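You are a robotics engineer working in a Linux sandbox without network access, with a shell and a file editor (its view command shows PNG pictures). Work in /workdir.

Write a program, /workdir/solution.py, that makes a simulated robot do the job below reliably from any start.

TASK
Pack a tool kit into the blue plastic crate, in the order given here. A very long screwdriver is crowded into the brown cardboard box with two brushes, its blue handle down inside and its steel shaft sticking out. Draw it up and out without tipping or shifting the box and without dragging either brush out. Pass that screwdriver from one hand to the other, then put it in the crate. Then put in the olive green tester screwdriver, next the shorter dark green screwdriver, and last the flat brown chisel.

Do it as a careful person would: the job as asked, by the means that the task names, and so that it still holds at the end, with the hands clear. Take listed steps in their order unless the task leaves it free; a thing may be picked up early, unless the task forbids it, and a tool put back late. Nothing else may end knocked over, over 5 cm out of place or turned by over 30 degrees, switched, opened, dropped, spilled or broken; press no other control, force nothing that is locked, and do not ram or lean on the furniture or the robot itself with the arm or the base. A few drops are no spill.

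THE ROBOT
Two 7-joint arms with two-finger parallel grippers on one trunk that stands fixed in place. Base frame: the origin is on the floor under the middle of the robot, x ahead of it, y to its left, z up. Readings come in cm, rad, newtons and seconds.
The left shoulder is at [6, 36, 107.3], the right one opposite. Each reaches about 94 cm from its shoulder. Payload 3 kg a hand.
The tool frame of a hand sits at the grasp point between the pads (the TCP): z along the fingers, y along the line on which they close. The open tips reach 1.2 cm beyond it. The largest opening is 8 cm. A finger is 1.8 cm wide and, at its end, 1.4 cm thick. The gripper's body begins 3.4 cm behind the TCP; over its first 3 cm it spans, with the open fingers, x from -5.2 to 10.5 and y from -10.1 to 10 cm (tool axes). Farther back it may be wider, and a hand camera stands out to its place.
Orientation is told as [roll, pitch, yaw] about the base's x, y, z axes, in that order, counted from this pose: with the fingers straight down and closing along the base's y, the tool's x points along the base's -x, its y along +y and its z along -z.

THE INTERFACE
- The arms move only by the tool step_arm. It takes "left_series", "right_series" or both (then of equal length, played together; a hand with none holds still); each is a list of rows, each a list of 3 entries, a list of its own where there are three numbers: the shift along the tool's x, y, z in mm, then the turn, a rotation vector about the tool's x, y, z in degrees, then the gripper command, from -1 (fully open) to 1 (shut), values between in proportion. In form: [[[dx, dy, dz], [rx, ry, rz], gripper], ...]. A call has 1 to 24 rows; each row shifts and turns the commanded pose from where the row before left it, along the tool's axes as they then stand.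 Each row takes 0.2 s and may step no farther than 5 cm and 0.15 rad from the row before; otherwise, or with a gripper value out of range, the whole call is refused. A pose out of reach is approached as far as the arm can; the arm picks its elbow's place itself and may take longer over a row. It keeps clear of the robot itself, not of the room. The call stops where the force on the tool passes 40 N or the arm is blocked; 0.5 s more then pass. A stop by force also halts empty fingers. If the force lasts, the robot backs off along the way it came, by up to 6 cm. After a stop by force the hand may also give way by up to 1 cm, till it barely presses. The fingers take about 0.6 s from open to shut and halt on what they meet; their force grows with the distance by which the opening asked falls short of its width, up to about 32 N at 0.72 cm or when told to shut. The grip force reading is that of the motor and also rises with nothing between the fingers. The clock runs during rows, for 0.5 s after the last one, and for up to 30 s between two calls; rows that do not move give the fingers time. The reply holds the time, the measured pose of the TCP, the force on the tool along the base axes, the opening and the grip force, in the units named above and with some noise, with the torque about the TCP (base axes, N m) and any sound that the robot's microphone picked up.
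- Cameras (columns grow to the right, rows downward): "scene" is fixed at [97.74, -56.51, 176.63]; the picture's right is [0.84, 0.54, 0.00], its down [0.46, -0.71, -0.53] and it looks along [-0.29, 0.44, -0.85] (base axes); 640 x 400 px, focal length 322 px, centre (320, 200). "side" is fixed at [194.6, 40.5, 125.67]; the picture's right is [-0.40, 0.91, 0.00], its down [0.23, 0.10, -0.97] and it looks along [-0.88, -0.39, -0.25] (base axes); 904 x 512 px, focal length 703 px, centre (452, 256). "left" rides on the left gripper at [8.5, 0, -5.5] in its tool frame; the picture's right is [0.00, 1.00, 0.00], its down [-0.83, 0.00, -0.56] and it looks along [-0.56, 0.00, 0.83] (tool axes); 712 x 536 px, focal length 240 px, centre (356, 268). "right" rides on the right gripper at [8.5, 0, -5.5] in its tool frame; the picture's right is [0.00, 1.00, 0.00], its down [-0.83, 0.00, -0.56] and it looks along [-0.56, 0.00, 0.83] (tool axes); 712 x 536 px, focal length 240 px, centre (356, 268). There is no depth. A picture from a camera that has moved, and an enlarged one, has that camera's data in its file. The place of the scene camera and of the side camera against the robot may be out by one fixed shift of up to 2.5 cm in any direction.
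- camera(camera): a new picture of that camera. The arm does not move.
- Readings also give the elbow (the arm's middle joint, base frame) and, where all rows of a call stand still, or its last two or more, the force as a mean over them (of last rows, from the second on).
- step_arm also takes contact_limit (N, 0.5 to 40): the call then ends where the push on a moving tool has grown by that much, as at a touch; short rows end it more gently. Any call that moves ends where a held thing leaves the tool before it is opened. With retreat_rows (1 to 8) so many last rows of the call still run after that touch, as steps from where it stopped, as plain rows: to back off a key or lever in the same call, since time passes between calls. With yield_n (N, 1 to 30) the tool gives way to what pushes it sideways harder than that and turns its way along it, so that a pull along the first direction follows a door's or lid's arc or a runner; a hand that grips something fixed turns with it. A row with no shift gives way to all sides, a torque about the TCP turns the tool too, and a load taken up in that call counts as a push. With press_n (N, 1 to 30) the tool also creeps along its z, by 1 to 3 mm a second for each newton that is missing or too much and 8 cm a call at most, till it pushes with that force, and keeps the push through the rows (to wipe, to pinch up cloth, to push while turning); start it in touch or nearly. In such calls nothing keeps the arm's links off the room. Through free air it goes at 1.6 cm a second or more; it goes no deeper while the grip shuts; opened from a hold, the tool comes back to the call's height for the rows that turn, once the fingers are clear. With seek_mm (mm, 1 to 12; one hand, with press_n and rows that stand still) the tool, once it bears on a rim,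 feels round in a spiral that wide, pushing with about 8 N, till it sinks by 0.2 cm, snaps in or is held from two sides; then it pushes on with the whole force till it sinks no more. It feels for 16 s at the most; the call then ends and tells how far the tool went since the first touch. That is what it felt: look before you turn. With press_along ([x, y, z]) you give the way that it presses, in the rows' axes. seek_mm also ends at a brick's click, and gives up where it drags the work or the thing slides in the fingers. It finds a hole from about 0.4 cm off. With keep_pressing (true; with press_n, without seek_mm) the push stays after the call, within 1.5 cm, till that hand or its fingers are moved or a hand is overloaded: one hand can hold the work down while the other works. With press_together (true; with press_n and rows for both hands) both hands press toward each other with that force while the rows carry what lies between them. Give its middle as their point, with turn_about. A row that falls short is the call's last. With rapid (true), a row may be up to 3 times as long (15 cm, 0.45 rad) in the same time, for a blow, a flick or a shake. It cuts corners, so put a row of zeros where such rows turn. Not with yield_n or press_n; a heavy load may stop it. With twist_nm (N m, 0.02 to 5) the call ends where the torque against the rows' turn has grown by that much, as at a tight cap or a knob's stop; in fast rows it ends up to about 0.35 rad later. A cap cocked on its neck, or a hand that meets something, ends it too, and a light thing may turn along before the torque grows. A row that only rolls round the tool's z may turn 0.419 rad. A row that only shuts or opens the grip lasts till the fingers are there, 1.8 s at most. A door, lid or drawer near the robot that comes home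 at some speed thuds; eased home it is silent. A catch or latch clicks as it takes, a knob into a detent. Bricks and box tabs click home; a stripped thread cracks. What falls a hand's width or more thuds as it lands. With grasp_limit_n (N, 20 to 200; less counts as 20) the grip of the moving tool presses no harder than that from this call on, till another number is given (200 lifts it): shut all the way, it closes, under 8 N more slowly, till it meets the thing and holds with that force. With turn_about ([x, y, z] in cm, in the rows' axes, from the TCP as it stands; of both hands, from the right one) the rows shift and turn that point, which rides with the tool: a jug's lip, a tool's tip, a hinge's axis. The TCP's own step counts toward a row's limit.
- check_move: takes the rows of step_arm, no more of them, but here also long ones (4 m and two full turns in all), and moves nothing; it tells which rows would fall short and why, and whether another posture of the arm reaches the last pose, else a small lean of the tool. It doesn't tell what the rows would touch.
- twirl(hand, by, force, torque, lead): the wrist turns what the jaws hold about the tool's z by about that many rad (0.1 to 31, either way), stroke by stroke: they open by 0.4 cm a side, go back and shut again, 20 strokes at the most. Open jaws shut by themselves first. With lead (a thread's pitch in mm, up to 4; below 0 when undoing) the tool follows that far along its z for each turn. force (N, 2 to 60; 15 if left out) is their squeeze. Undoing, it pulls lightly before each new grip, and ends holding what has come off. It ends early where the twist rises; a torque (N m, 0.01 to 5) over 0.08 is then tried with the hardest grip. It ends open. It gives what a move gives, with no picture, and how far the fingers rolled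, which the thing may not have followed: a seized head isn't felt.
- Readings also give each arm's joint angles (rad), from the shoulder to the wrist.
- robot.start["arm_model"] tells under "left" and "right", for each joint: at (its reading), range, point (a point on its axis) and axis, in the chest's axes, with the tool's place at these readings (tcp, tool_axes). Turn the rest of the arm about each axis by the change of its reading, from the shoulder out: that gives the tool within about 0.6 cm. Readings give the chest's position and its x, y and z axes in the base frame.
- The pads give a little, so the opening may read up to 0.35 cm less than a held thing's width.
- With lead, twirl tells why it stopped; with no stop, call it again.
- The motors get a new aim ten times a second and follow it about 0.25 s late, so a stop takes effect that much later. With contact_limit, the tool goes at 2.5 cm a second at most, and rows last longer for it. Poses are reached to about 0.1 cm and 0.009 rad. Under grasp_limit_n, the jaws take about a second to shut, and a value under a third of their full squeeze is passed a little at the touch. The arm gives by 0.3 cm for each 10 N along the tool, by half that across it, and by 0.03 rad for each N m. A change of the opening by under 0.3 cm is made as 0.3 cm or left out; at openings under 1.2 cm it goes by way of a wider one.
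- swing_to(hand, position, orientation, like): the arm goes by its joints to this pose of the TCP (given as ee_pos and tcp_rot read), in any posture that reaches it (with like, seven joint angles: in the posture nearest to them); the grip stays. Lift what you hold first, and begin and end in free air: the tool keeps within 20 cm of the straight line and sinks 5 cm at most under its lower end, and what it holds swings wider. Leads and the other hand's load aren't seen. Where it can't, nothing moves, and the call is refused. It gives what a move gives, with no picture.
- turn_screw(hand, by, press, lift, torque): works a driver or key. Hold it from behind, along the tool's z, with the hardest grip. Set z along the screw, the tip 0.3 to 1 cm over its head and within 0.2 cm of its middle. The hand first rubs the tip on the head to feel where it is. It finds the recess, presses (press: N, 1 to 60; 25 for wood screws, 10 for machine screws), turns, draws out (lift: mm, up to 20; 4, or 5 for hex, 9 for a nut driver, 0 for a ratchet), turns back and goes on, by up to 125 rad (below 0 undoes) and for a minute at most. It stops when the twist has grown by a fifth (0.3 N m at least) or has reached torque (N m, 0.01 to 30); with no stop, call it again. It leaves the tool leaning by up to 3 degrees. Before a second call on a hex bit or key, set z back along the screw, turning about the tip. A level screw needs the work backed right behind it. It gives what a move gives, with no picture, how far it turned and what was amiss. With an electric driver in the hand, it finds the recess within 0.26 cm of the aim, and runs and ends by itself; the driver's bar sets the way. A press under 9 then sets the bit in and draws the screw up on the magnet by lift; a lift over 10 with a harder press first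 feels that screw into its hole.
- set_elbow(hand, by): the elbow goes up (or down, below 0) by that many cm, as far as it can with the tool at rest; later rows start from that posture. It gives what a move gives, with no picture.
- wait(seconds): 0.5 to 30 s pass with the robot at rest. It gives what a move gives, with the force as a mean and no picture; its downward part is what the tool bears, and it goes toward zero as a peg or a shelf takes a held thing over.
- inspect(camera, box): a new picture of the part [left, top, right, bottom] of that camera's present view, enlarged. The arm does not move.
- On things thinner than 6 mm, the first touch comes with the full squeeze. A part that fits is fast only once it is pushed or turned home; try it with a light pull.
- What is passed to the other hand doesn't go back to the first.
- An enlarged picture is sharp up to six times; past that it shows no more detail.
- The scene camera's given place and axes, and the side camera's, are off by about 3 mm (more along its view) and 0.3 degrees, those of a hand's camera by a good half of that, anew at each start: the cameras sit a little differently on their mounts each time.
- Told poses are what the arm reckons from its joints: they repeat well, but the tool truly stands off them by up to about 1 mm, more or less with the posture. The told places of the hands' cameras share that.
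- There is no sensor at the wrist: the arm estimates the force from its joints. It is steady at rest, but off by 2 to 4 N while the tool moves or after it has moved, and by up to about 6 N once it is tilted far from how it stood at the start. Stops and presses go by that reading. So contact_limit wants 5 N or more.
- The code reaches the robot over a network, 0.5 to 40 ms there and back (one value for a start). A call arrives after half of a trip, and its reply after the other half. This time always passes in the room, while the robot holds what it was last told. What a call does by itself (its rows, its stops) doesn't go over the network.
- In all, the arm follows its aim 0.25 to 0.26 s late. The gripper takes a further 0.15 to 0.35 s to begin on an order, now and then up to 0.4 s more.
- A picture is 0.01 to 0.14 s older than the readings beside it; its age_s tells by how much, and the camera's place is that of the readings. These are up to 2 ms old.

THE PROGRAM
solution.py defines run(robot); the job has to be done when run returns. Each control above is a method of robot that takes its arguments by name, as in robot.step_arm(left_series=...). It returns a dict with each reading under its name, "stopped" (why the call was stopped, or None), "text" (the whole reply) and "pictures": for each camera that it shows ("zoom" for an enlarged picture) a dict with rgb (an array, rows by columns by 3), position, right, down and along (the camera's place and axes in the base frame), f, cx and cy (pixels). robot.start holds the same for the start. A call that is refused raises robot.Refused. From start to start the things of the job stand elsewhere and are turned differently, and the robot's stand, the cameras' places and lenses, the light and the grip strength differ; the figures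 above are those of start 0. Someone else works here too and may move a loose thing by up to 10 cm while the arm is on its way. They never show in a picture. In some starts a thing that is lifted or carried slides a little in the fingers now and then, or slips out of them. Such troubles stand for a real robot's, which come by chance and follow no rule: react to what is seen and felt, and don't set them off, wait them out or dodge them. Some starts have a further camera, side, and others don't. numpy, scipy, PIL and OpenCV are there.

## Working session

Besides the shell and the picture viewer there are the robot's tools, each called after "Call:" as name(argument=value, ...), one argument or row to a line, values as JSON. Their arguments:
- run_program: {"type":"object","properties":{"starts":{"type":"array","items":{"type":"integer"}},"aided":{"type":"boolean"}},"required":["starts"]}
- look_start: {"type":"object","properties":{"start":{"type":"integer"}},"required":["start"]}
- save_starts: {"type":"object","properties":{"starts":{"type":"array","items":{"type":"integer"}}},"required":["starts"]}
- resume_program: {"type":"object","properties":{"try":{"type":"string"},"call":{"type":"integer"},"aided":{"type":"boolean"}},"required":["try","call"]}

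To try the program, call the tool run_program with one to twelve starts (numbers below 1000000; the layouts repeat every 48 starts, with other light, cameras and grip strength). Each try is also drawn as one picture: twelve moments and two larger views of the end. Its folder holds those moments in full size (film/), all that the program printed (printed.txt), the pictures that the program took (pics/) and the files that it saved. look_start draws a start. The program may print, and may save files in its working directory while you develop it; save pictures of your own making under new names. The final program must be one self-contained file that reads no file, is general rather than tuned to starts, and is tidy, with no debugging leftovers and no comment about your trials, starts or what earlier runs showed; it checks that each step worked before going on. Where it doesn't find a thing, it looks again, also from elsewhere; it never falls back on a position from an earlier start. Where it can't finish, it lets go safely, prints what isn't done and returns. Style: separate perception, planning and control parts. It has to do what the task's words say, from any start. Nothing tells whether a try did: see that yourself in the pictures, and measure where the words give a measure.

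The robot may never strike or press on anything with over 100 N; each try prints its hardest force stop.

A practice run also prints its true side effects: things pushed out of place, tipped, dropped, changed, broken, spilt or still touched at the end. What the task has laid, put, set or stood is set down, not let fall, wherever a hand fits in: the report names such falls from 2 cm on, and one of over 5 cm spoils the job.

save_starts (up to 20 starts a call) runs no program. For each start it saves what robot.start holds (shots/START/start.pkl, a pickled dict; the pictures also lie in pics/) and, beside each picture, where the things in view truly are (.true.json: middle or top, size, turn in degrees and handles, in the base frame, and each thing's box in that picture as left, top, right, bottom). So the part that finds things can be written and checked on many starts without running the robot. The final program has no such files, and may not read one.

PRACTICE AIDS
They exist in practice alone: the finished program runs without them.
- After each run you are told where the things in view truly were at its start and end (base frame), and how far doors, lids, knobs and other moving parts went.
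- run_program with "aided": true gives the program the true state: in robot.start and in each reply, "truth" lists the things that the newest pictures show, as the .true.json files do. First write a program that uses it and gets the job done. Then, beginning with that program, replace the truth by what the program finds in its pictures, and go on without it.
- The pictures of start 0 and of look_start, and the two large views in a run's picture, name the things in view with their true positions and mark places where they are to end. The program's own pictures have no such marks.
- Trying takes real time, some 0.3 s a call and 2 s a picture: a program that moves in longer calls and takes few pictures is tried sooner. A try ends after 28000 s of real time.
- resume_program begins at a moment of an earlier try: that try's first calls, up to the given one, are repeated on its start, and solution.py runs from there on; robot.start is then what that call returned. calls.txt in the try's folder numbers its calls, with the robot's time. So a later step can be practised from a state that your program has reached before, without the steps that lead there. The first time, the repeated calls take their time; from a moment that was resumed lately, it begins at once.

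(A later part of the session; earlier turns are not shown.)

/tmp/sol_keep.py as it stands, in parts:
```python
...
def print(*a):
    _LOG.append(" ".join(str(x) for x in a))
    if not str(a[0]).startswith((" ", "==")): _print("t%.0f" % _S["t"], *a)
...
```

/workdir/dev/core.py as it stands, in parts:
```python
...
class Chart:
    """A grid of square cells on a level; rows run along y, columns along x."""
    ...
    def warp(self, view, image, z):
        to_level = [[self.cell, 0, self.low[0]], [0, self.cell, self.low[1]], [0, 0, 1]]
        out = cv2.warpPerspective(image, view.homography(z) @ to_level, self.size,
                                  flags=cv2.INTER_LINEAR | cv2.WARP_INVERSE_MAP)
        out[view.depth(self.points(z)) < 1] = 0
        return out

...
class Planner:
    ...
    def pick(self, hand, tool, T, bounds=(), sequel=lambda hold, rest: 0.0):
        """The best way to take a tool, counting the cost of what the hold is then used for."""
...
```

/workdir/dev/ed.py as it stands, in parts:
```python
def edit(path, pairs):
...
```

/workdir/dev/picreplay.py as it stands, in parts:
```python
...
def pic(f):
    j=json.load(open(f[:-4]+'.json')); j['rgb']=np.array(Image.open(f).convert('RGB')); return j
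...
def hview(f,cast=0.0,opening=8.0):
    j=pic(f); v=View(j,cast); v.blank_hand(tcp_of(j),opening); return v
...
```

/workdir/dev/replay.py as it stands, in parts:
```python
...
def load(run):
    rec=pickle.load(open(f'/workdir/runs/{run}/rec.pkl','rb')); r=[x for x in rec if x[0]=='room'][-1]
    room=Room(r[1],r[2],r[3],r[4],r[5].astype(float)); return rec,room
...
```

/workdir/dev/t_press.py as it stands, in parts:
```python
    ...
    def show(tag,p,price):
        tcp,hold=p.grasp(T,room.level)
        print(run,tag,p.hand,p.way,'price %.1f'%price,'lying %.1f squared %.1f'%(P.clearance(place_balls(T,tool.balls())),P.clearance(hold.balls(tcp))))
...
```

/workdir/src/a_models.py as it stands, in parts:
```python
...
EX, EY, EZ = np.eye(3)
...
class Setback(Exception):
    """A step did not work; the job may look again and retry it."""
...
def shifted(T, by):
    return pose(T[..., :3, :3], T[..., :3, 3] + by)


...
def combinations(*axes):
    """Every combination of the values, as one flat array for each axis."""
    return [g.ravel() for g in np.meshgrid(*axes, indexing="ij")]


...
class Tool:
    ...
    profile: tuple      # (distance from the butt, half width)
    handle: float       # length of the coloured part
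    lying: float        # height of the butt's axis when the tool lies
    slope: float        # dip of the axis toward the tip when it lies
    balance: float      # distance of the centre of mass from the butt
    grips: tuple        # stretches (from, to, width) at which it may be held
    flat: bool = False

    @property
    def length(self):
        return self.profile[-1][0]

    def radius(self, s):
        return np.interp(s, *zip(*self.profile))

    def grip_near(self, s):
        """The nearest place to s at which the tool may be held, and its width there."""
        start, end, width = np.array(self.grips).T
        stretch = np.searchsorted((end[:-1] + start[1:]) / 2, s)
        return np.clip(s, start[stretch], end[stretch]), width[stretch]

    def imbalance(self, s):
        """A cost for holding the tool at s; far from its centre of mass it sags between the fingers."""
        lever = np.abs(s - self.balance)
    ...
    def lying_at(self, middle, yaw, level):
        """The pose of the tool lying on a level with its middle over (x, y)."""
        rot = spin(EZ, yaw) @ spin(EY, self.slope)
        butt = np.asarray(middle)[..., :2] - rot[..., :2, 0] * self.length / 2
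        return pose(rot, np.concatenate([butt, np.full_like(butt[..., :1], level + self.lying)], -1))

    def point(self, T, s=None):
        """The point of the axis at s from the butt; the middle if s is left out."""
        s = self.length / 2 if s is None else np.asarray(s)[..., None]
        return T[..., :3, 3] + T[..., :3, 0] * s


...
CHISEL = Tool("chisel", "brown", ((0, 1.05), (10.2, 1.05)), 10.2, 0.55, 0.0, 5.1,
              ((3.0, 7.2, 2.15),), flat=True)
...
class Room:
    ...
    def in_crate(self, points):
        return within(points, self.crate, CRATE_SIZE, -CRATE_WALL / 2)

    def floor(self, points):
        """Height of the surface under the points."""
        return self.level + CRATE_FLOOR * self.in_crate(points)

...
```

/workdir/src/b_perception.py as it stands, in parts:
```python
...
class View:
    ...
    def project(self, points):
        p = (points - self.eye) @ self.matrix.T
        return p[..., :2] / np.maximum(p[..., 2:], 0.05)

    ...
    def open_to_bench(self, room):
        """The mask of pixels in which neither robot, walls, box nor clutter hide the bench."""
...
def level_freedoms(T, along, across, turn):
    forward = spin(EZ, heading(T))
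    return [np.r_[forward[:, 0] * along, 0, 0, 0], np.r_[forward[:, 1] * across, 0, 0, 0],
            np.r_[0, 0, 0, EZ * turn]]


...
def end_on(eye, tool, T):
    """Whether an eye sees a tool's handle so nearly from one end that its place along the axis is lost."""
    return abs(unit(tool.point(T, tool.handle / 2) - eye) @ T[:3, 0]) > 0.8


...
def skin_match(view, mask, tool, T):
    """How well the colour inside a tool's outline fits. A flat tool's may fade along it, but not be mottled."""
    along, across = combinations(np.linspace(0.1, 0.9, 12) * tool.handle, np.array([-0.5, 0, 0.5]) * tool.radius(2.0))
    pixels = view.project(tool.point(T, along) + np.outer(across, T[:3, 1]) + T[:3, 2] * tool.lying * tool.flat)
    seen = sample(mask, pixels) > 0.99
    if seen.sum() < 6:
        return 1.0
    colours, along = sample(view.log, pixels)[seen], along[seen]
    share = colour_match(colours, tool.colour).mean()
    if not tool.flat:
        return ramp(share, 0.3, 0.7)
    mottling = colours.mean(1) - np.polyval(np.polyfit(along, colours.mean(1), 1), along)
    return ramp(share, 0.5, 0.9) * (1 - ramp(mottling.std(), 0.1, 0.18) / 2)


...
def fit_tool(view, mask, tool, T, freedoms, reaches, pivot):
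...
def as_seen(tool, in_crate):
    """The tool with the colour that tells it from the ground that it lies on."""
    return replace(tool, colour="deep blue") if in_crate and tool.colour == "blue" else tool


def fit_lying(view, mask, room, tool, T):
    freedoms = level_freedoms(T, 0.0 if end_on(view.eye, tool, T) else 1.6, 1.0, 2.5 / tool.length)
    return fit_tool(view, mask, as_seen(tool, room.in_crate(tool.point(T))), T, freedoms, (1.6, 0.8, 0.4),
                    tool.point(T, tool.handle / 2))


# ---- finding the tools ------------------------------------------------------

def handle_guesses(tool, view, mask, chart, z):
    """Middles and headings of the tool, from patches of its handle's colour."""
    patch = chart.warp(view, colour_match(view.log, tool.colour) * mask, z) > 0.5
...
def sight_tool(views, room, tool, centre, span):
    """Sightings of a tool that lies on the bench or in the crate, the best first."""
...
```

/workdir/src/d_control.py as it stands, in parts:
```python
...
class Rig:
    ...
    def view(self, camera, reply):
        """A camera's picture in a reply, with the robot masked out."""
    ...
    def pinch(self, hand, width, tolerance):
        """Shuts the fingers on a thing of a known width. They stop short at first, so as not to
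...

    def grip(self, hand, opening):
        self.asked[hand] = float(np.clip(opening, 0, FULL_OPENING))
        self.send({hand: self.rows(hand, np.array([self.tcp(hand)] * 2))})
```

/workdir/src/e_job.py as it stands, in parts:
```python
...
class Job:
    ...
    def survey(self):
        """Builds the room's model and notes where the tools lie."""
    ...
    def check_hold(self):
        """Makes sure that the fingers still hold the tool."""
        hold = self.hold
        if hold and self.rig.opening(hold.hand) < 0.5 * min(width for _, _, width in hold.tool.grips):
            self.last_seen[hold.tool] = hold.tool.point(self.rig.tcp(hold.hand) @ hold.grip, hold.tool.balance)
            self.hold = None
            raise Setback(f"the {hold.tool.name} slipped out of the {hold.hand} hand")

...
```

View /workdir/runs/048_start1054/film.png

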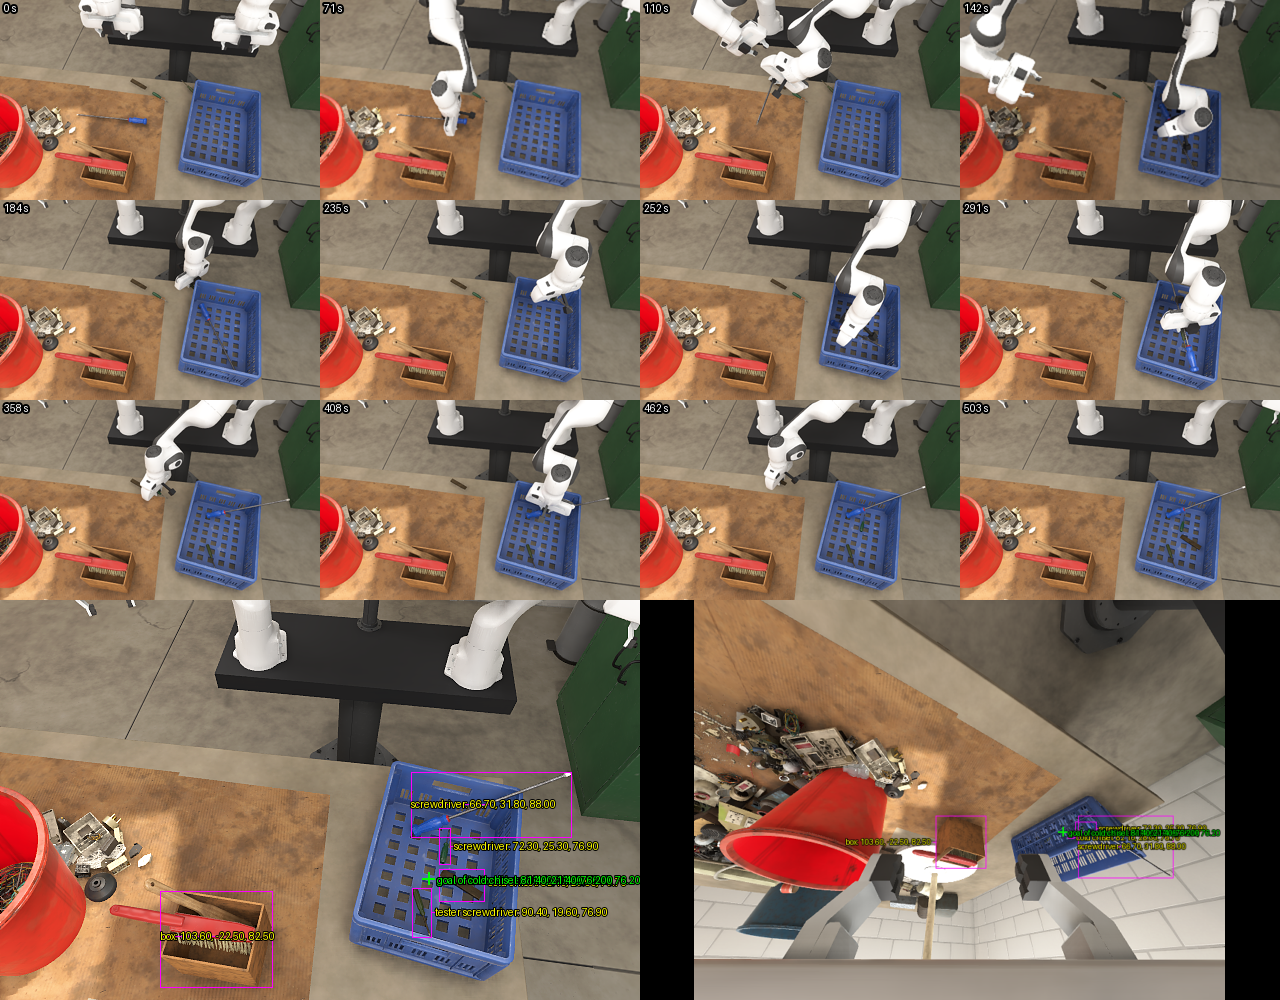

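```bash
cd /workdir; ls runs/048_start1054/pics | grep png | tr '\n' ' '; ls runs/048_start1054/film; head -c 600 runs/048_start1054/calls.txt; grep -n -E "camera|inspect" runs/048_start1054/calls.txt | cut -d: -f2 | tr '\n' ';'
```

```text
000_left.png 000_right.png 000_scene.png 000_side.png 003_left.png 004_right.png 008_left.png 009_right.png 012_left.png 013_right.png 016_left.png 017_right.png 021_left.png 022_right.png 023_zoom.png 025_zoom.png 029_right.png 036_right.png 048_zoom.png 057_scene.png 062_scene.png 063_zoom.png 064_scene.png 066_scene.png 067_zoom.png 076_left.png 077_scene.png 086_left.png 092_left.png 096_scene.png 100_scene.png 105_zoom.png 109_left.png 115_left.png 119_scene.png 121_scene.png 122_scene.png 124_scene.png 128_scene.png 130_scene.png 134_scene.png 136_scene.png 140_scene.png 143_scene.png 147_scene.png 149_scene.png 150_scene.png 152_scene.png 161_left.png 162_scene.png 165_left.png 174_left.png 180_left.png 184_scene.png 189_scene.png 193_scene.png 200_scene.png 204_scene.png 207_scene.png 213_left.png 214_scene.png 217_left.png 222_left.png 226_scene.png 231_scene.png 237_left.png 238_scene.png 00_0s.png
01_71s.png
02_110s.png
03_142s.png
04_184s.png
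05_235s.png
06_252s.png
07_291s.png
08_358s.png
09_408s.png
10_462s.png
11_503s.png
1 1.9 s step_arm
2 2.9 s wait
3 2.9 s camera
4 3.0 s camera
5 4.5 s step_arm
6 5.6 s wait
7 5.6 s camera
8 5.7 s camera
9 6.9 s step_arm
10 7.9 s wait
11 8.0 s camera
12 8.1 s camera
13 9.4 s step_arm
14 10.5 s wait
15 10.5 s camera
16 10.6 s camera
17 11.9 s step_arm
18 13.0 s wait
19 13.0 s camera
20 13.1 s camera
21 43.1 s inspect
22 43.2 s inspect
23 57.6 s step_arm
24 62.2 s step_arm
25 62.3 s camera
26 63.3 s step_arm
27 67.2 s step_arm
28 71.2 s step_arm
29 72.1 s step_arm
30 72.1 s camera
31 73.3 s step_arm
32 74.1 s step_arm
33 76.0 s step_arm
34 79.3 s step_arm
35 83.1 s step_arm
36 3 2.9 s camera;4 3.0 s camera;7 5.6 s camera;8 5.7 s camera;11 8.0 s camera;12 8.1 s camera;15 10.5 s camera;16 10.6 s camera;19 13.0 s camera;20 13.1 s camera;21 43.1 s inspect;22 43.2 s inspect;25 62.3 s camera;30 72.1 s camera;39 95.8 s inspect;46 109.5 s camera;50 122.7 s camera;51 122.8 s inspect;52 123.0 s camera;54 125.3 s camera;55 125.4 s inspect;61 151.6 s camera;62 151.8 s camera;69 170.9 s camera;74 180.1 s camera;78 184.2 s camera;82 191.5 s camera;87 200.3 s inspect;90 212.2 s camera;95 221.1 s camera;99 225.2 s camera;101 228.4 s camera;102 235.2 s camera;104 237.2 s camera;108 240.8 s camera;110 244.6 s camera;114 251.6 s camera;116 256.6 s camera;120 265.0 s camera;123 273.0 s camera;127 281.6 s camera;129 285.0 s camera;130 291.2 s camera;132 292.9 s camera;140 317.0 s camera;141 317.1 s camera;144 323.5 s camera;152 345.2 s camera;157 354.5 s camera;161 358.4 s camera;166 373.2 s camera;170 381.5 s camera;177 401.0 s camera;181 408.2 s camera;184 419.5 s camera;190 439.1 s camera;191 439.2 s camera;194 447.3 s camera;199 456.7 s camera;203 461.6 s camera;208 476.1 s camera;214 497.7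 s camera;215 497.8 s camera;
```

```bash
cd /workdir && cat > /tmp/m.py <<'EOF'
import sys,json,cv2,numpy as np
run=sys.argv[1]; names=sys.argv[2:]
ims=[]
for n in names:
    im=cv2.imread(f'/workdir/runs/{run}/pics/{n}.png'); j=json.load(open(f'/workdir/runs/{run}/pics/{n}.json'))
    if 'scene' in n: im=im[110:400,290:640]
    im=cv2.resize(im,(420,330),interpolation=cv2.INTER_AREA); cv2.putText(im,n,(5,18),0,0.6,(0,255,255),2); ims.append(im)
while len(ims)%3: ims.append(ims[0]*0)
cv2.imwrite('/workdir/dev/m1.png',np.vstack([np.hstack(ims[k:k+3]) for k in range(0,len(ims),3)]))
EOF
python3 /tmp/m.py 048_start1054 096_scene 100_scene 105_zoom 109_left 115_left 119_scene 121_scene 122_scene 124_scene; sed -n '75,135p' runs/048_start1054/calls.txt | tr '\n' ';'
```

```text
75 181.5 s step_arm;76 182.2 s step_arm;77 184.2 s step_arm;78 184.2 s camera;79 187.2 s step_arm;80 190.4 s step_arm;81 191.4 s set_elbow;82 191.5 s camera;83 195.5 s step_arm;84 196.2 s step_arm;85 198.9 s step_arm;86 200.2 s step_arm;87 200.3 s inspect;88 207.0 s step_arm;89 212.1 s step_arm;90 212.2 s camera;91 213.2 s step_arm;92 217.1 s step_arm;93 220.2 s step_arm;94 221.1 s step_arm;95 221.1 s camera;96 222.5 s step_arm;97 223.3 s step_arm;98 225.2 s step_arm;99 225.2 s camera;100 228.4 s step_arm;101 228.4 s camera;102 235.2 s camera;103 237.1 s step_arm;104 237.2 s camera;105 238.9 s step_arm;106 240.0 s step_arm;107 240.7 s step_arm;108 240.8 s camera;109 244.6 s step_arm;110 244.6 s camera;111 249.6 s step_arm;112 250.8 s step_arm;113 251.5 s step_arm;114 251.6 s camera;115 256.6 s step_arm;116 256.6 s camera;117 263.0 s step_arm;118 264.2 s step_arm;119 265.0 s step_arm;120 265.0 s camera;121 267.8 s step_arm;122 272.9 s step_arm;123 273.0 s camera;124 279.7 s step_arm;125 280.8 s step_arm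;126 281.5 s step_arm;127 281.6 s camera;128 284.9 s step_arm;129 285.0 s camera;130 291.2 s camera;131 292.9 s step_arm;132 292.9 s camera;133 300.9 s step_arm;134 302.1 s step_arm;135 303.0 s step_arm;
```

View /workdir/dev/m1.png

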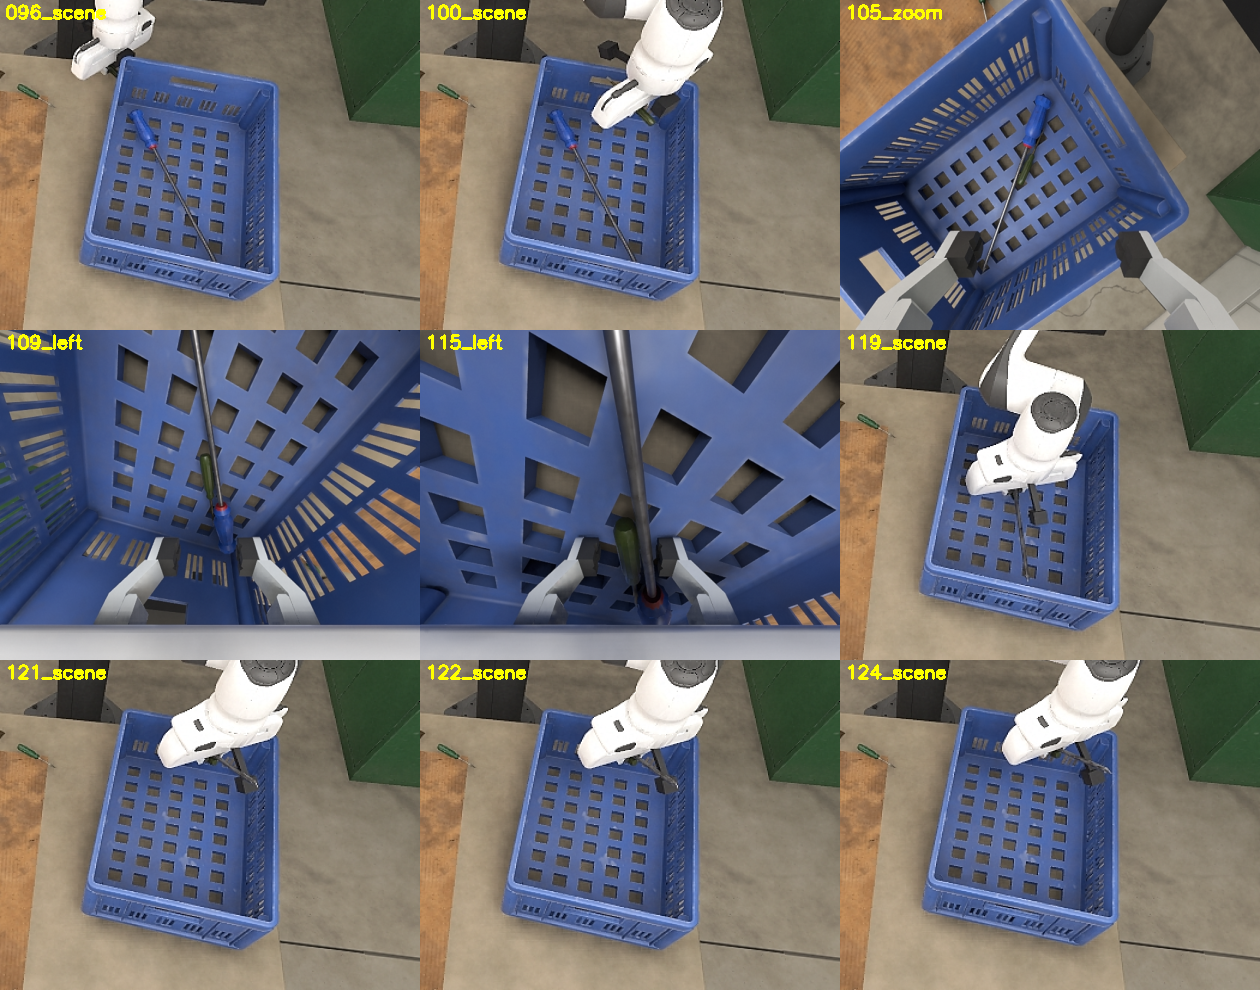

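```bash
cd /workdir && ls runs/048_start1051/pics | grep png | tail -36 | tr '\n' ' '; python3 /tmp/m.py 048_start1051 $(ls runs/048_start1051/pics | grep png | grep -v scene | tail -9 | sed 's/.png//')
```

```text
220_zoom.png 223_left.png 227_zoom.png 231_zoom.png 235_zoom.png 238_zoom.png 242_left.png 245_zoom.png 249_zoom.png 252_zoom.png 256_zoom.png 260_left.png 263_zoom.png 268_zoom.png 271_zoom.png 274_zoom.png 278_left.png 283_zoom.png 286_zoom.png 290_zoom.png 293_zoom.png 296_left.png 301_zoom.png 304_zoom.png 308_zoom.png 311_zoom.png 314_zoom.png 318_zoom.png 321_zoom.png 325_zoom.png 328_zoom.png 331_zoom.png 335_zoom.png 338_zoom.png 341_zoom.png 344_zoom.png 
```

View /workdir/dev/m1.png

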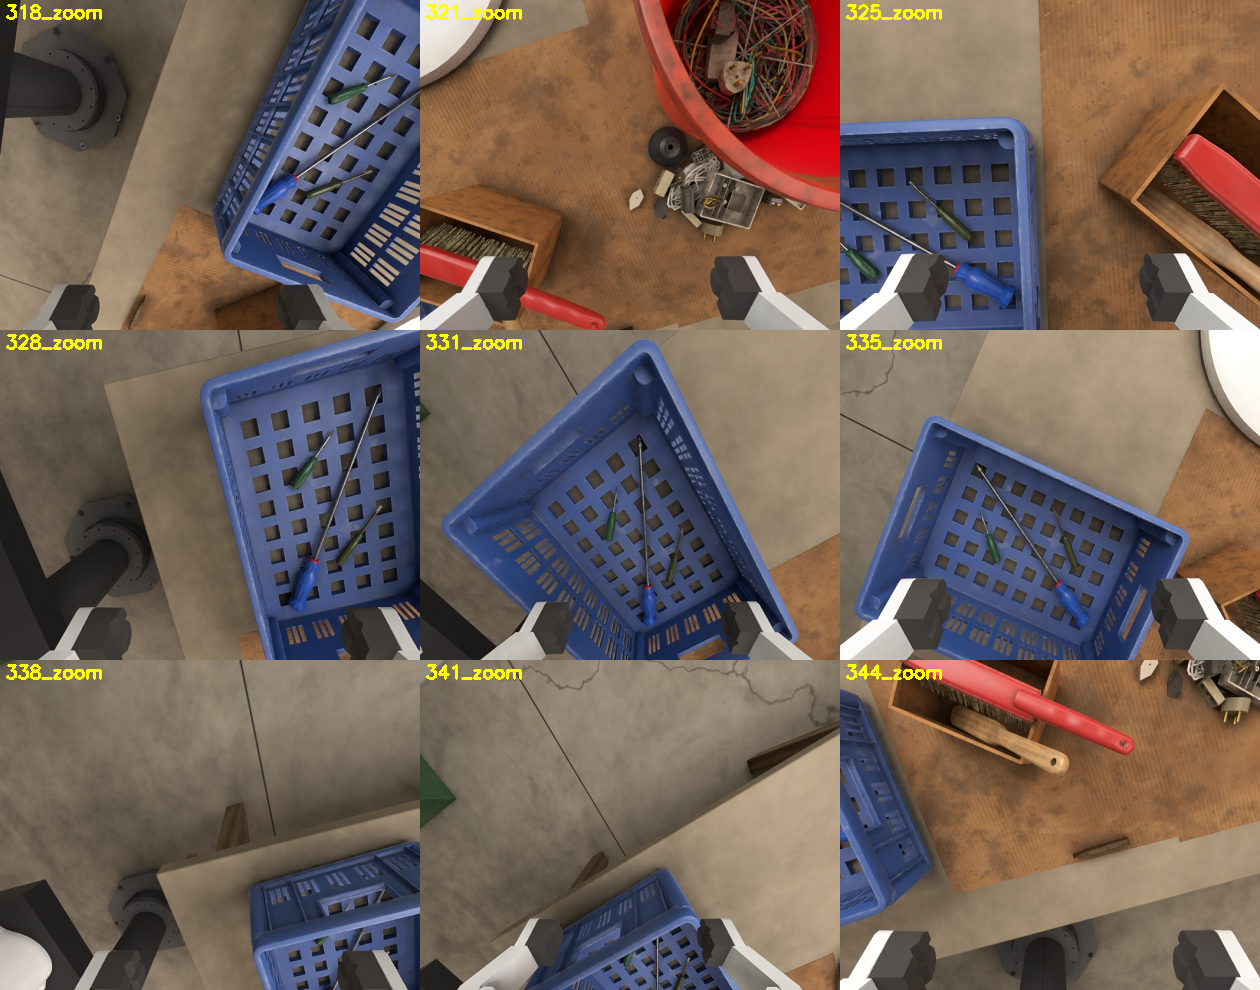

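```bash
cd /workdir && ls runs/048_start1051/pics | grep png | tail -46 | head -12 | tr '\n' ' '; python3 /tmp/m.py 048_start1051 $(ls runs/048_start1051/pics | grep png | tail -42 | grep -v scene | head -9 | sed 's/.png//')
```

```text
182_scene.png 188_zoom.png 193_zoom.png 196_zoom.png 199_zoom.png 202_left.png 206_zoom.png 209_zoom.png 213_zoom.png 216_zoom.png 220_zoom.png 223_left.png 
```

View /workdir/dev/m1.png

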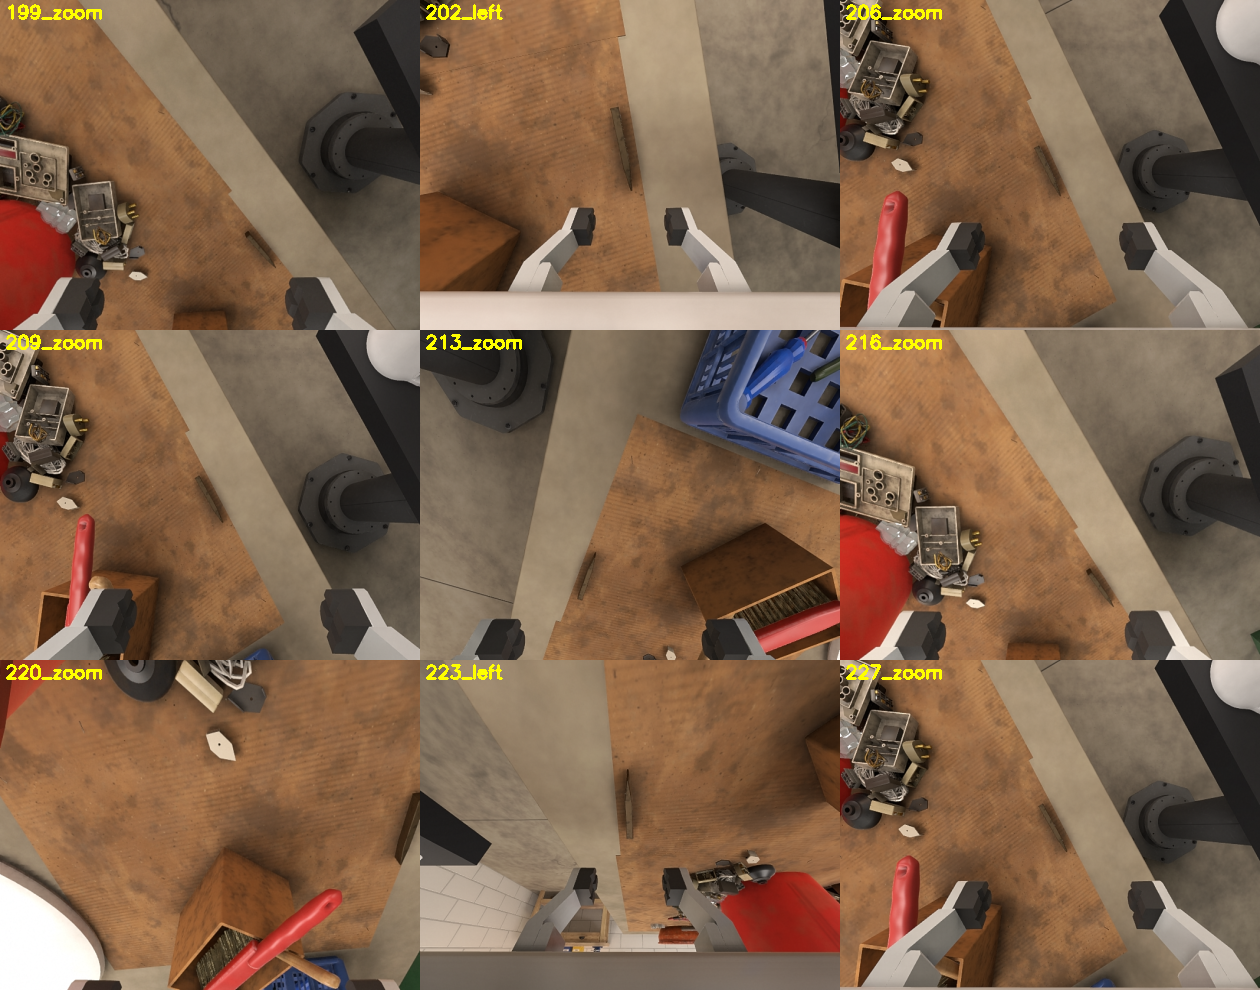

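```bash
cd /workdir && cat > /tmp/z.py <<'EOF'
from picreplay import *
d='/workdir/runs/048_start1051/pics/'
ims=[]
for n in ('202_left','223_left','242_left','220_zoom','344_zoom','260_left'):
    v=hview(d+n+'.png'); ch=Chart((52.2,-36.7),(60.2,-20.7),0.04)
    im=ch.warp(v,v.rgb,77.2); im=np.clip(im*1.6,0,255).astype(np.uint8)
    for y in range(-36,-20):
        for x in range(53,61): cv2.circle(im,(int((x-52.2)/.04),int((y+36.7)/.04)),1,(0,255,255),-1)
    ims.append(im); print(n,v.eye)
cv2.imwrite('/workdir/dev/m1.png',np.hstack(ims)[...,::-1])
EOF
dev/py /tmp/z.py
```

```text
202_left [ 55.48 -27.97  94.98]
223_left [ 56.44 -15.18  89.83]
242_left [ 55.36 -15.88  90.4 ]
220_zoom [ 79.19 -53.3  111.75]
344_zoom [ 72.4  -24.96 129.62]
260_left [ 55.14 -16.32  90.41]
```

View /workdir/dev/m1.png

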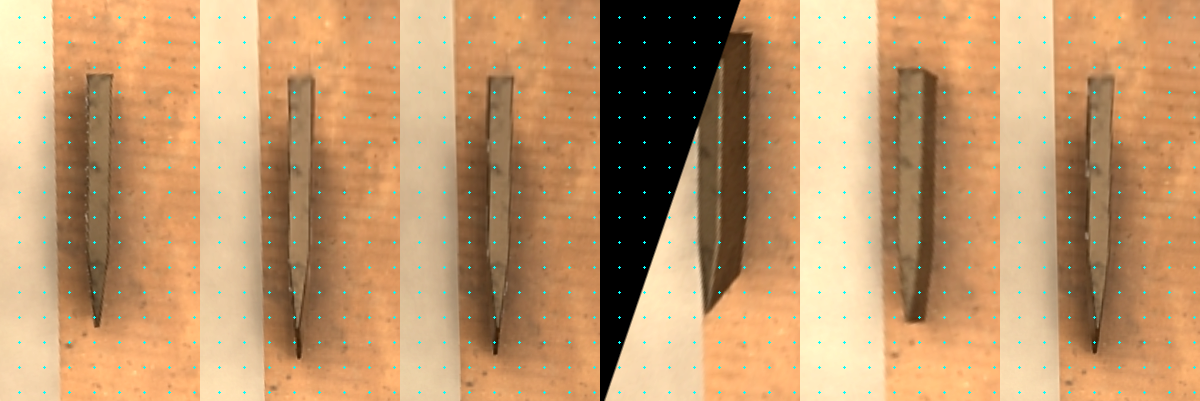

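```bash
cd /workdir && cat dev/x_force.py; cat dev/t_sight.py; grep -n "flat\|pinch" src/*.py | cut -c1-170
```

```text
# dev only: push the crate with the robot before packing; let go of small tools over the crate once
_pack = Job.pack
def _shove_crate(self):
    rig, room = self.rig, self.room
    C = room.crate.copy(); way = C[:3, 1] * np.sign(C[1, 1])
    if abs(C[1, 0]) > abs(C[1, 1]): way, half = C[:3, 0] * np.sign(C[1, 0]), 20
    else: half = 15
    side = np.cross(way, EZ); side *= -np.sign(side[0])
    p = C[:3, 3] - way * (half + 2.5) + side * 4 + EZ * 15.2
    yaw = wrap(2 * np.arctan2(way[1], way[0]) + np.pi) / 2
    self.park("right"); rig.grip("left", 0.5)
    self.travel("left", hand_pose(p + EZ * 9, yaw)); rig.glide({"left": hand_pose(p, yaw)})
    rig.glide({"left": hand_pose(p + way * 7, yaw)}, 0.2); rig.glide({"left": hand_pose(p + way * 5 + EZ * 14, yaw)}); rig.grip("left", 8)
    self.park("left")
def _pack2(self, tool):
    if tool is LONG: _shove_crate(self)
    _pack(self, tool)
Job.pack = _pack2
_sd = Job.set_down; _done = set()
def _set_down(self, berth):
    h = self.hold
    if h.tool not in _done and self.room.in_crate(berth.tcp[:3, 3]):
        _done.add(h.tool); self.rig.creep(h.hand, shifted(berth.tcp, 11 * EZ))
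        self.rig.grip(h.hand, 5); self.rig.grip(h.hand, 0); self.check_hold()
    return _sd(self, berth)
Job.set_down = _set_down
from replay import *
from collections import Counter
C=Counter()
for f in sorted(glob.glob('/workdir/runs/0[34]*_start*/rec.pkl'))[int(sys.argv[1])::2]:
    run=f.split('/')[3]
    if int(run[:3])<34: continue
    rec,room=load(run)
    for i,x in enumerate([x for x in rec if x[0]=='sight'][:10]):
        if not x[7]: continue
        setroom(room,x[2]); t=TOOLS[x[3]]
        s=sight_tool([mkview(v) for v in x[1]],room,t,x[4],x[5])
        ok=s and s[0].score>LEAST_SCORE
        d=np.linalg.norm((t.point(s[0].pose)-x[7][0])[:2]) if s else 99
        k=('hit' if d<2 else 'FALSE') if ok else 'miss'
        C[t.name[:5],'survey' if i<4 else 'later',k]+=1
        if k=='FALSE' or (k=='miss' and i<4): print(run,i,t.name,k,[(t.point(q.pose)[:2],round(float(q.score),2)) for q in s[:2]],x[7],flush=True)
print(sorted(C.items()))
src/a_models.py:118:    """Every combination of the values, as one flat array for each axis."""
src/a_models.py:248:    flat: bool = False
src/a_models.py:282:        r = np.full_like(s, self.lying) if self.flat else self.radius(s)
src/a_models.py:284:        offsets = (-1, 1) if self.flat else (0,)
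src/a_models.py:310:              ((3.0, 7.2, 2.15),), flat=True)
src/b_perception.py:472:    if not tool.flat:
src/b_perception.py:478:        centres = tool.point(T, np.r_[s, 0, tool.handle]) + T[:3, 2] * tool.lying * tool.flat
src/b_perception.py:482:        spoke = T[:3, 1] * np.sign(across @ T[:3, 1])[:, None] if tool.flat else across
src/b_perception.py:491:            bulge = 0 if tool.flat else radius * abs(rays[k] @ axis)
src/b_perception.py:497:        return Outline(np.vstack(points), np.vstack(normals), parts, (parts < 3) & (not tool.flat))
src/b_perception.py:512:    """How well the colour inside a tool's outline fits. A flat tool's may fade along it, but not be mottled."""
src/b_perception.py:514:    pixels = view.project(tool.point(T, along) + np.outer(across, T[:3, 1]) + T[:3, 2] * tool.lying * tool.flat)
src/b_perception.py:520:    if not tool.flat:
src/b_perception.py:627:        guess = bar_guesses if tool.flat else handle_guesses
src/b_perception.py:628:        z = room.floor(centre) + tool.lying * (1 + tool.flat)
src/b_perception.py:641:    if there.edges > SURE_EDGES and there.shown > 0.6 and not tool.flat:
src/c_planning.py:375:        tilt = 0.4 * lean(berth.tcp) ** 2 + (6 if hold.tool.flat else 1.5) * p[3] ** 2 + 3 * p[4] ** 2
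src/c_planning.py:381:        roll = 0.3 if tool.flat else 0.6
src/d_control.py:158:    def pinch(self, hand, width, tolerance):
src/e_job.py:257:        if tool.flat and T[:3, 0] @ expected[:3, 0] < 0:
src/e_job.py:274:        rig.pinch(hand, hold.width, 0.5 + 4 * abs(pick.way[3]))
src/e_job.py:304:        rig.pinch(hand, hold.width, 0.45)
src/e_job.py:357:            rig.pinch(taker, taken.width, 0.45)
```

```bash
cd /workdir && (OMP_NUM_THREADS=1 dev/py dev/t_sight.py 0 > /tmp/s0_old.txt 2>&1 &); sleep 5; cp -r src /tmp/src_048; cat > /tmp/e3.py <<'EOF'
from ed import edit
edit('a_models.py', [
("""    flat: bool = False

    @property
    def length(self):
        return self.profile[-1][0]
""", """    edgewise: tuple = ()    # the profile that a flat tool shows when it stands on its edge

    @property
    def flat(self):
        return bool(self.edgewise)

    @property
    def length(self):
        return self.profile[-1][0]

    def shapes(self):
        \"\"\"The shapes that it may show from above; a flat tool may fall on its edge, either way round.\"\"\"
        turned = tuple((self.length - s, radius) for s, radius in reversed(self.edgewise))
        return [self] + [replace(self, profile=p, lying=self.radius(0)) for p in (self.edgewise, turned) if p]
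"""),
("((3.0, 7.2, 2.15),), flat=True)", "((3.0, 7.2, 2.15),), ((0, 0.5), (7.3, 0.52), (10.2, 0.1)))"),
("""    @property
    def lever(self):
""", """    @property
    def least_width(self):
        \"\"\"The width between the fingers if a flat tool stood on its edge.\"\"\"
        return min(self.width, 2 * self.tool.lying)

    @property
    def lever(self):
"""),
])
edit('b_perception.py', [
("""    along, across = combinations(np.linspace(0.1, 0.9, 12) * tool.handle, np.array([-0.5, 0, 0.5]) * tool.radius(2.0))
""", """    along, across = combinations(np.linspace(0.1, 0.9, 12) * tool.handle, (-0.5, 0, 0.5))
    across = across * np.minimum(tool.radius(along), tool.radius(2.0))
"""),
("""def fit_lying(view, mask, room, tool, T):
""", """

# ---- finding the tools""", """def fit_lying(view, mask, room, tool, T):
    \"\"\"The best fit near T of any shape that a lying tool may show.\"\"\"
    freedoms = level_freedoms(T, 0.0 if end_on(view.eye, tool, T) else 1.6, 1.0, 2.5 / tool.length)
    pivot, sightings = tool.point(T, tool.handle / 2), []
    for shape in as_seen(tool, room.in_crate(tool.point(T))).shapes():
        rise = (shape.lying - tool.lying) * EZ
        sighting = fit_tool(view, mask, shape, shifted(T, rise), freedoms, (1.6, 0.8, 0.4), pivot)
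        sightings.append(replace(sighting, pose=shifted(sighting.pose, -rise)))
    return max(sightings, key=lambda s: (s.score, s.edges))
"""),
("""        z = room.floor(centre) + tool.lying * (1 + tool.flat)
        for looks in dict.fromkeys([tool, as_seen(tool, True)]):
""", """        for looks in dict.fromkeys([*tool.shapes()[:2], as_seen(tool, True)]):
            z = room.floor(centre) + looks.lying * (1 + tool.flat)
"""),
])
edit('d_control.py', [
("""    def pinch(self, hand, width, tolerance):
""", """    def grip(self""", """    def pinch(self, hold, tolerance):
        \"\"\"Shuts the fingers for a hold. They stop short at first, so as not to squeeze something
        thinner; if the width is wrong, they open again and that is a setback.\"\"\"
        hand, opening = hold.hand, self.asked[hold.hand]
        for stage in (max(hold.least_width - 0.8, 0), 0):
            self.grip(hand, stage)
            found = self.opening(hand)
            if not hold.least_width - 0.45 < found < hold.width + tolerance + 2 * (stage > 0):
                self.grip(hand, opening)
                raise Setback(f"the {hand} hand closed to {found:.1f} cm, not to {hold.width:.1f} cm")

"""),
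])
edit('e_job.py', [
("rig.pinch(hand, hold.width, 0.5 + 4 * abs(pick.way[3]))", "rig.pinch(hold, 0.5 + 4 * abs(pick.way[3]))"),
("rig.pinch(hand, hold.width, 0.45)", "rig.pinch(hold, 0.45)"),
("rig.pinch(taker, taken.width, 0.45)", "rig.pinch(taken, 0.45)"),
("< 0.5 * min(width for _, _, width in hold.tool.grips):", "< 0.5 * min(hold.least_width, hold.tool.grips[-1][2]):"),
])
EOF
cat dev/ed.py; dev/py /tmp/e3.py && python3 dev/build.py x_log.py && grep -n -A16 "^def fit_lying" src/b_perception.py && grep -n -A16 "def pinch" src/d_control.py
cat > dev/t_edge.py <<'EOF'
from picreplay import *
casts,views,pts,room=survey('048_start1051')
d='/workdir/runs/048_start1051/pics/'
T=CHISEL.lying_at(np.array([56.2,-28.7]),np.radians(91),room.level)
for f in sorted(glob.glob(d+'*.png')):
    n=os.path.basename(f)[:-4]
    if int(n[:3])<186 or 'scene' in n: continue
    j=pic(f); v=hview(f,casts['left'],8.0 if 'zoom' in n else 4.8)
    px=v.project(CHISEL.point(T))
    vis=(px>0).all() and (px<v.size).all()
    ss=sight_tool([v],room,CHISEL,CHISEL.point(T),28)
    there=fit_lying(v,v.open_to_bench(room),room,CHISEL,T)
    print(n,'vis' if vis else '   ','there %.2f e%.2f'%(there.score,there.edges),CHISEL.point(there.pose)[:2],[('%.2f'%s.score,CHISEL.point(s.pose)[:2].round(1).tolist()) for s in ss[:2]],flush=True)
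EOF
OMP_NUM_THREADS=1 timeout 500 dev/py dev/t_edge.py
```

```text
def edit(path, pairs):
    path='/workdir/src/'+path
    s=open(path).read()
    for p in pairs:
        if len(p)==2:
            assert s.count(p[0])==1,(path,p[0],s.count(p[0])); s=s.replace(p[0],p[1])
        else:
            assert s.count(p[0])==1,(path,p[0],s.count(p[0]))
            a=s.index(p[0]); b=s.index(p[1],a) if p[1] else len(s); s=s[:a]+p[2]+s[b:]
    open(path,'w').write(s)
2445 lines
552:def fit_lying(view, mask, room, tool, T):
553-    """The best fit near T of any shape that a lying tool may show."""
554-    freedoms = level_freedoms(T, 0.0 if end_on(view.eye, tool, T) else 1.6, 1.0, 2.5 / tool.length)
555-    pivot, sightings = tool.point(T, tool.handle / 2), []
556-    for shape in as_seen(tool, room.in_crate(tool.point(T))).shapes():
557-        rise = (shape.lying - tool.lying) * EZ
558-        sighting = fit_tool(view, mask, shape, shifted(T, rise), freedoms, (1.6, 0.8, 0.4), pivot)
559-        sightings.append(replace(sighting, pose=shifted(sighting.pose, -rise)))
560-    return max(sightings, key=lambda s: (s.score, s.edges))
561-
562-
563-# ---- finding the tools ------------------------------------------------------
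564-
565-def handle_guesses(tool, view, mask, chart, z):
566-    """Middles and headings of the tool, from patches of its handle's colour."""
567-    patch = chart.warp(view, colour_match(view.log, tool.colour) * mask, z) > 0.5
568-    patch = cv2.morphologyEx(patch.astype(np.uint8), cv2.MORPH_CLOSE, np.ones((3, 3)))
158:    def pinch(self, hold, tolerance):
159-        """Shuts the fingers for a hold. They stop short at first, so as not to squeeze something
160-        thinner; if the width is wrong, they open again and that is a setback."""
161-        hand, opening = hold.hand, self.asked[hold.hand]
162-        for stage in (max(hold.least_width - 0.8, 0), 0):
163-            self.grip(hand, stage)
164-            found = self.opening(hand)
165-            if not hold.least_width - 0.45 < found < hold.width + tolerance + 2 * (stage > 0):
166-                self.grip(hand, opening)
167-                raise Setback(f"the {hand} hand closed to {found:.1f} cm, not to {hold.width:.1f} cm")
168-
169-    def grip(self, hand, opening):
170-        self.asked[hand] = float(np.clip(opening, 0, FULL_OPENING))
171-        self.send({hand: self.rows(hand, np.array([self.tcp(hand)] * 2))})
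188_zoom vis there 0.41 e0.44 [ 56.24 -28.73] [('0.09', [53.7, -40.6]), ('0.00', [72.7, -42.7])]
193_zoom vis there 0.40 e0.45 [ 56.2  -28.75] [('0.16', [53.4, -43.9]), ('0.11', [53.4, -42.6])]
196_zoom vis there 0.44 e0.49 [ 55.38 -29.03] [('0.44', [55.4, -29.0]), ('0.00', [42.3, -9.7])]
199_zoom vis there 0.41 e0.45 [ 56.27 -29.17] [('0.30', [55.4, -29.7]), ('0.11', [53.5, -44.3])]
202_left vis there 0.48 e0.53 [ 56.12 -28.69] [('0.02', [49.5, -25.8]), ('0.02', [49.0, -25.3])]
206_zoom vis there 0.36 e0.42 [ 56.02 -28.7 ] [('0.00', [49.1, -30.5]), ('0.00', [49.1, -37.6])]
209_zoom vis there 0.43 e0.47 [ 56.12 -28.69] [('0.09', [73.5, -17.4]), ('0.00', [78.9, -46.6])]
213_zoom vis there 0.44 e0.46 [ 56.26 -28.69] [('0.28', [56.3, -31.0]), ('0.22', [56.0, -27.6])]
216_zoom vis there 0.42 e0.42 [ 56.34 -29.23] [('0.18', [54.1, -46.3]), ('0.00', [43.1, -38.2])]
220_zoom vis there 0.58 e0.68 [ 56.66 -29.64] [('0.60', [57.6, -30.4]), ('0.60', [57.7, -30.3])]
223_left vis there 0.46 e0.47 [ 56.26 -28.61] [('0.22', [55.2, -27.9]), ('0.02', [50.7, -26.0])]
227_zoom vis there 0.42 e0.45 [ 56.19 -28.74] [('0.15', [53.5, -44.2]), ('0.00', [49.0, -38.7])]
231_zoom vis there 0.42 e0.46 [ 56.14 -28.7 ] [('0.00', [42.2, -13.4]), ('0.00', [48.8, -36.4])]
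235_zoom vis there 0.42 e0.45 [ 56.27 -28.72] [('0.41', [56.3, -28.7]), ('0.28', [56.3, -31.3])]
238_zoom vis there 0.41 e0.43 [ 56.32 -29.24] [('0.32', [55.6, -29.9]), ('0.12', [54.2, -43.7])]
242_left vis there 0.48 e0.50 [ 56.22 -28.63] [('0.36', [60.1, -15.2]), ('0.21', [55.2, -31.5])]
245_zoom vis there 0.46 e0.48 [ 56.22 -28.71] [('0.23', [54.9, -23.6]), ('0.14', [55.4, -31.5])]
249_zoom vis there 0.44 e0.47 [ 56.15 -28.69] [('0.11', [73.0, -17.9]), ('0.00', [49.0, -34.5])]
252_zoom vis there 0.37 e0.42 [ 56.15 -28.6 ] [('0.00', [43.0, -7.9]), ('0.00', [48.9, -37.0])]
256_zoom vis there 0.42 e0.44 [ 56.32 -29.2 ] [('0.34', [55.6, -29.7]), ('0.00', [43.1, -33.9])]
260_left vis there 0.48 e0.52 [ 56.2 -28.6] [('0.24', [55.0, -23.3]), ('0.22', [54.8, -34.1])]
263_zoom vis there 0.43 e0.47 [ 56.22 -28.74] [('0.19', [55.5, -28.4]), ('0.18', [55.5, -30.0])]
268_zoom vis there 0.43 e0.48 [ 56.19 -28.75] [('0.27', [55.4, -28.7]), ('0.00', [48.8, -39.3])]
271_zoom vis there 0.38 e0.43 [ 56.14 -28.61] [('0.18', [59.9, -3.2]), ('0.00', [43.1, -12.9])]
274_zoom vis there 0.41 e0.43 [ 56.32 -29.25] [('0.31', [55.6, -29.9]), ('0.00', [48.9, -36.3])]
278_left vis there 0.47 e0.52 [ 56.12 -28.62] [('0.22', [54.9, -23.4]), ('0.16', [55.5, -29.5])]
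283_zoom vis there 0.42 e0.47 [ 56.17 -28.68] [('0.09', [53.5, -42.6]), ('0.00', [42.4, -18.7])]
286_zoom vis there 0.43 e0.47 [ 56.15 -28.76] [('0.09', [53.5, -42.3]), ('0.06', [78.3, -48.9])]
290_zoom vis there 0.42 e0.44 [ 56.26 -28.67] [('0.21', [55.5, -29.6]), ('0.16', [55.1, -27.5])]
293_zoom vis there 0.40 e0.41 [ 56.32 -29.21] [('0.35', [55.6, -29.8]), ('0.00', [43.1, -34.8])]
296_left vis there 0.50 e0.54 [ 56.13 -28.65] [('0.19', [54.8, -28.4]), ('0.17', [54.7, -34.0])]
301_zoom vis there 0.43 e0.46 [ 56.15 -28.7 ] [('0.11', [53.6, -41.6]), ('0.00', [49.1, -34.3])]
304_zoom vis there 0.44 e0.48 [ 56.08 -28.72] [('0.26', [55.4, -28.8]), ('0.10', [73.2, -17.3])]
308_zoom vis there 0.44 e0.46 [ 56.28 -28.72] [('0.18', [55.2, -30.6]), ('0.18', [53.6, -42.5])]
311_zoom vis there 0.41 e0.42 [ 56.36 -29.27] [('0.41', [56.4, -29.3]), ('0.00', [43.1, -38.8])]
314_zoom     there 0.66 e0.66 [ 56.33 -28.61] [('0.28', [56.7, -20.1]), ('0.22', [57.8, -29.4])]
318_zoom vis there 0.41 e0.47 [ 56.21 -28.76] [('0.28', [55.2, -27.8]), ('0.21', [54.8, -22.3])]
321_zoom     there 0.00 e0.00 [ 56.17 -28.67] [('0.21', [56.6, -38.4]), ('0.09', [83.5, -37.2])]
325_zoom     there 0.00 e0.00 [ 56.2 -28.7] [('0.20', [69.1, -11.7]), ('0.18', [67.6, -7.9])]
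328_zoom     there 0.00 e0.00 [ 56.2 -28.7] [('0.14', [57.7, 0.1]), ('0.00', [50.2, -2.7])]
331_zoom     there 0.00 e0.00 [ 56.2 -28.7] []
335_zoom     there 0.00 e0.00 [ 56.2 -28.7] [('0.49', [69.8, -8.8]), ('0.35', [66.7, -11.5])]
338_zoom     there 0.00 e0.00 [ 56.2 -28.7] []
341_zoom     there 0.00 e0.00 [ 56.2 -28.7] []
344_zoom vis there 0.44 e0.56 [ 56.2  -29.02] [('0.42', [56.2, -29.0]), ('0.00', [49.9, -38.2])]
```

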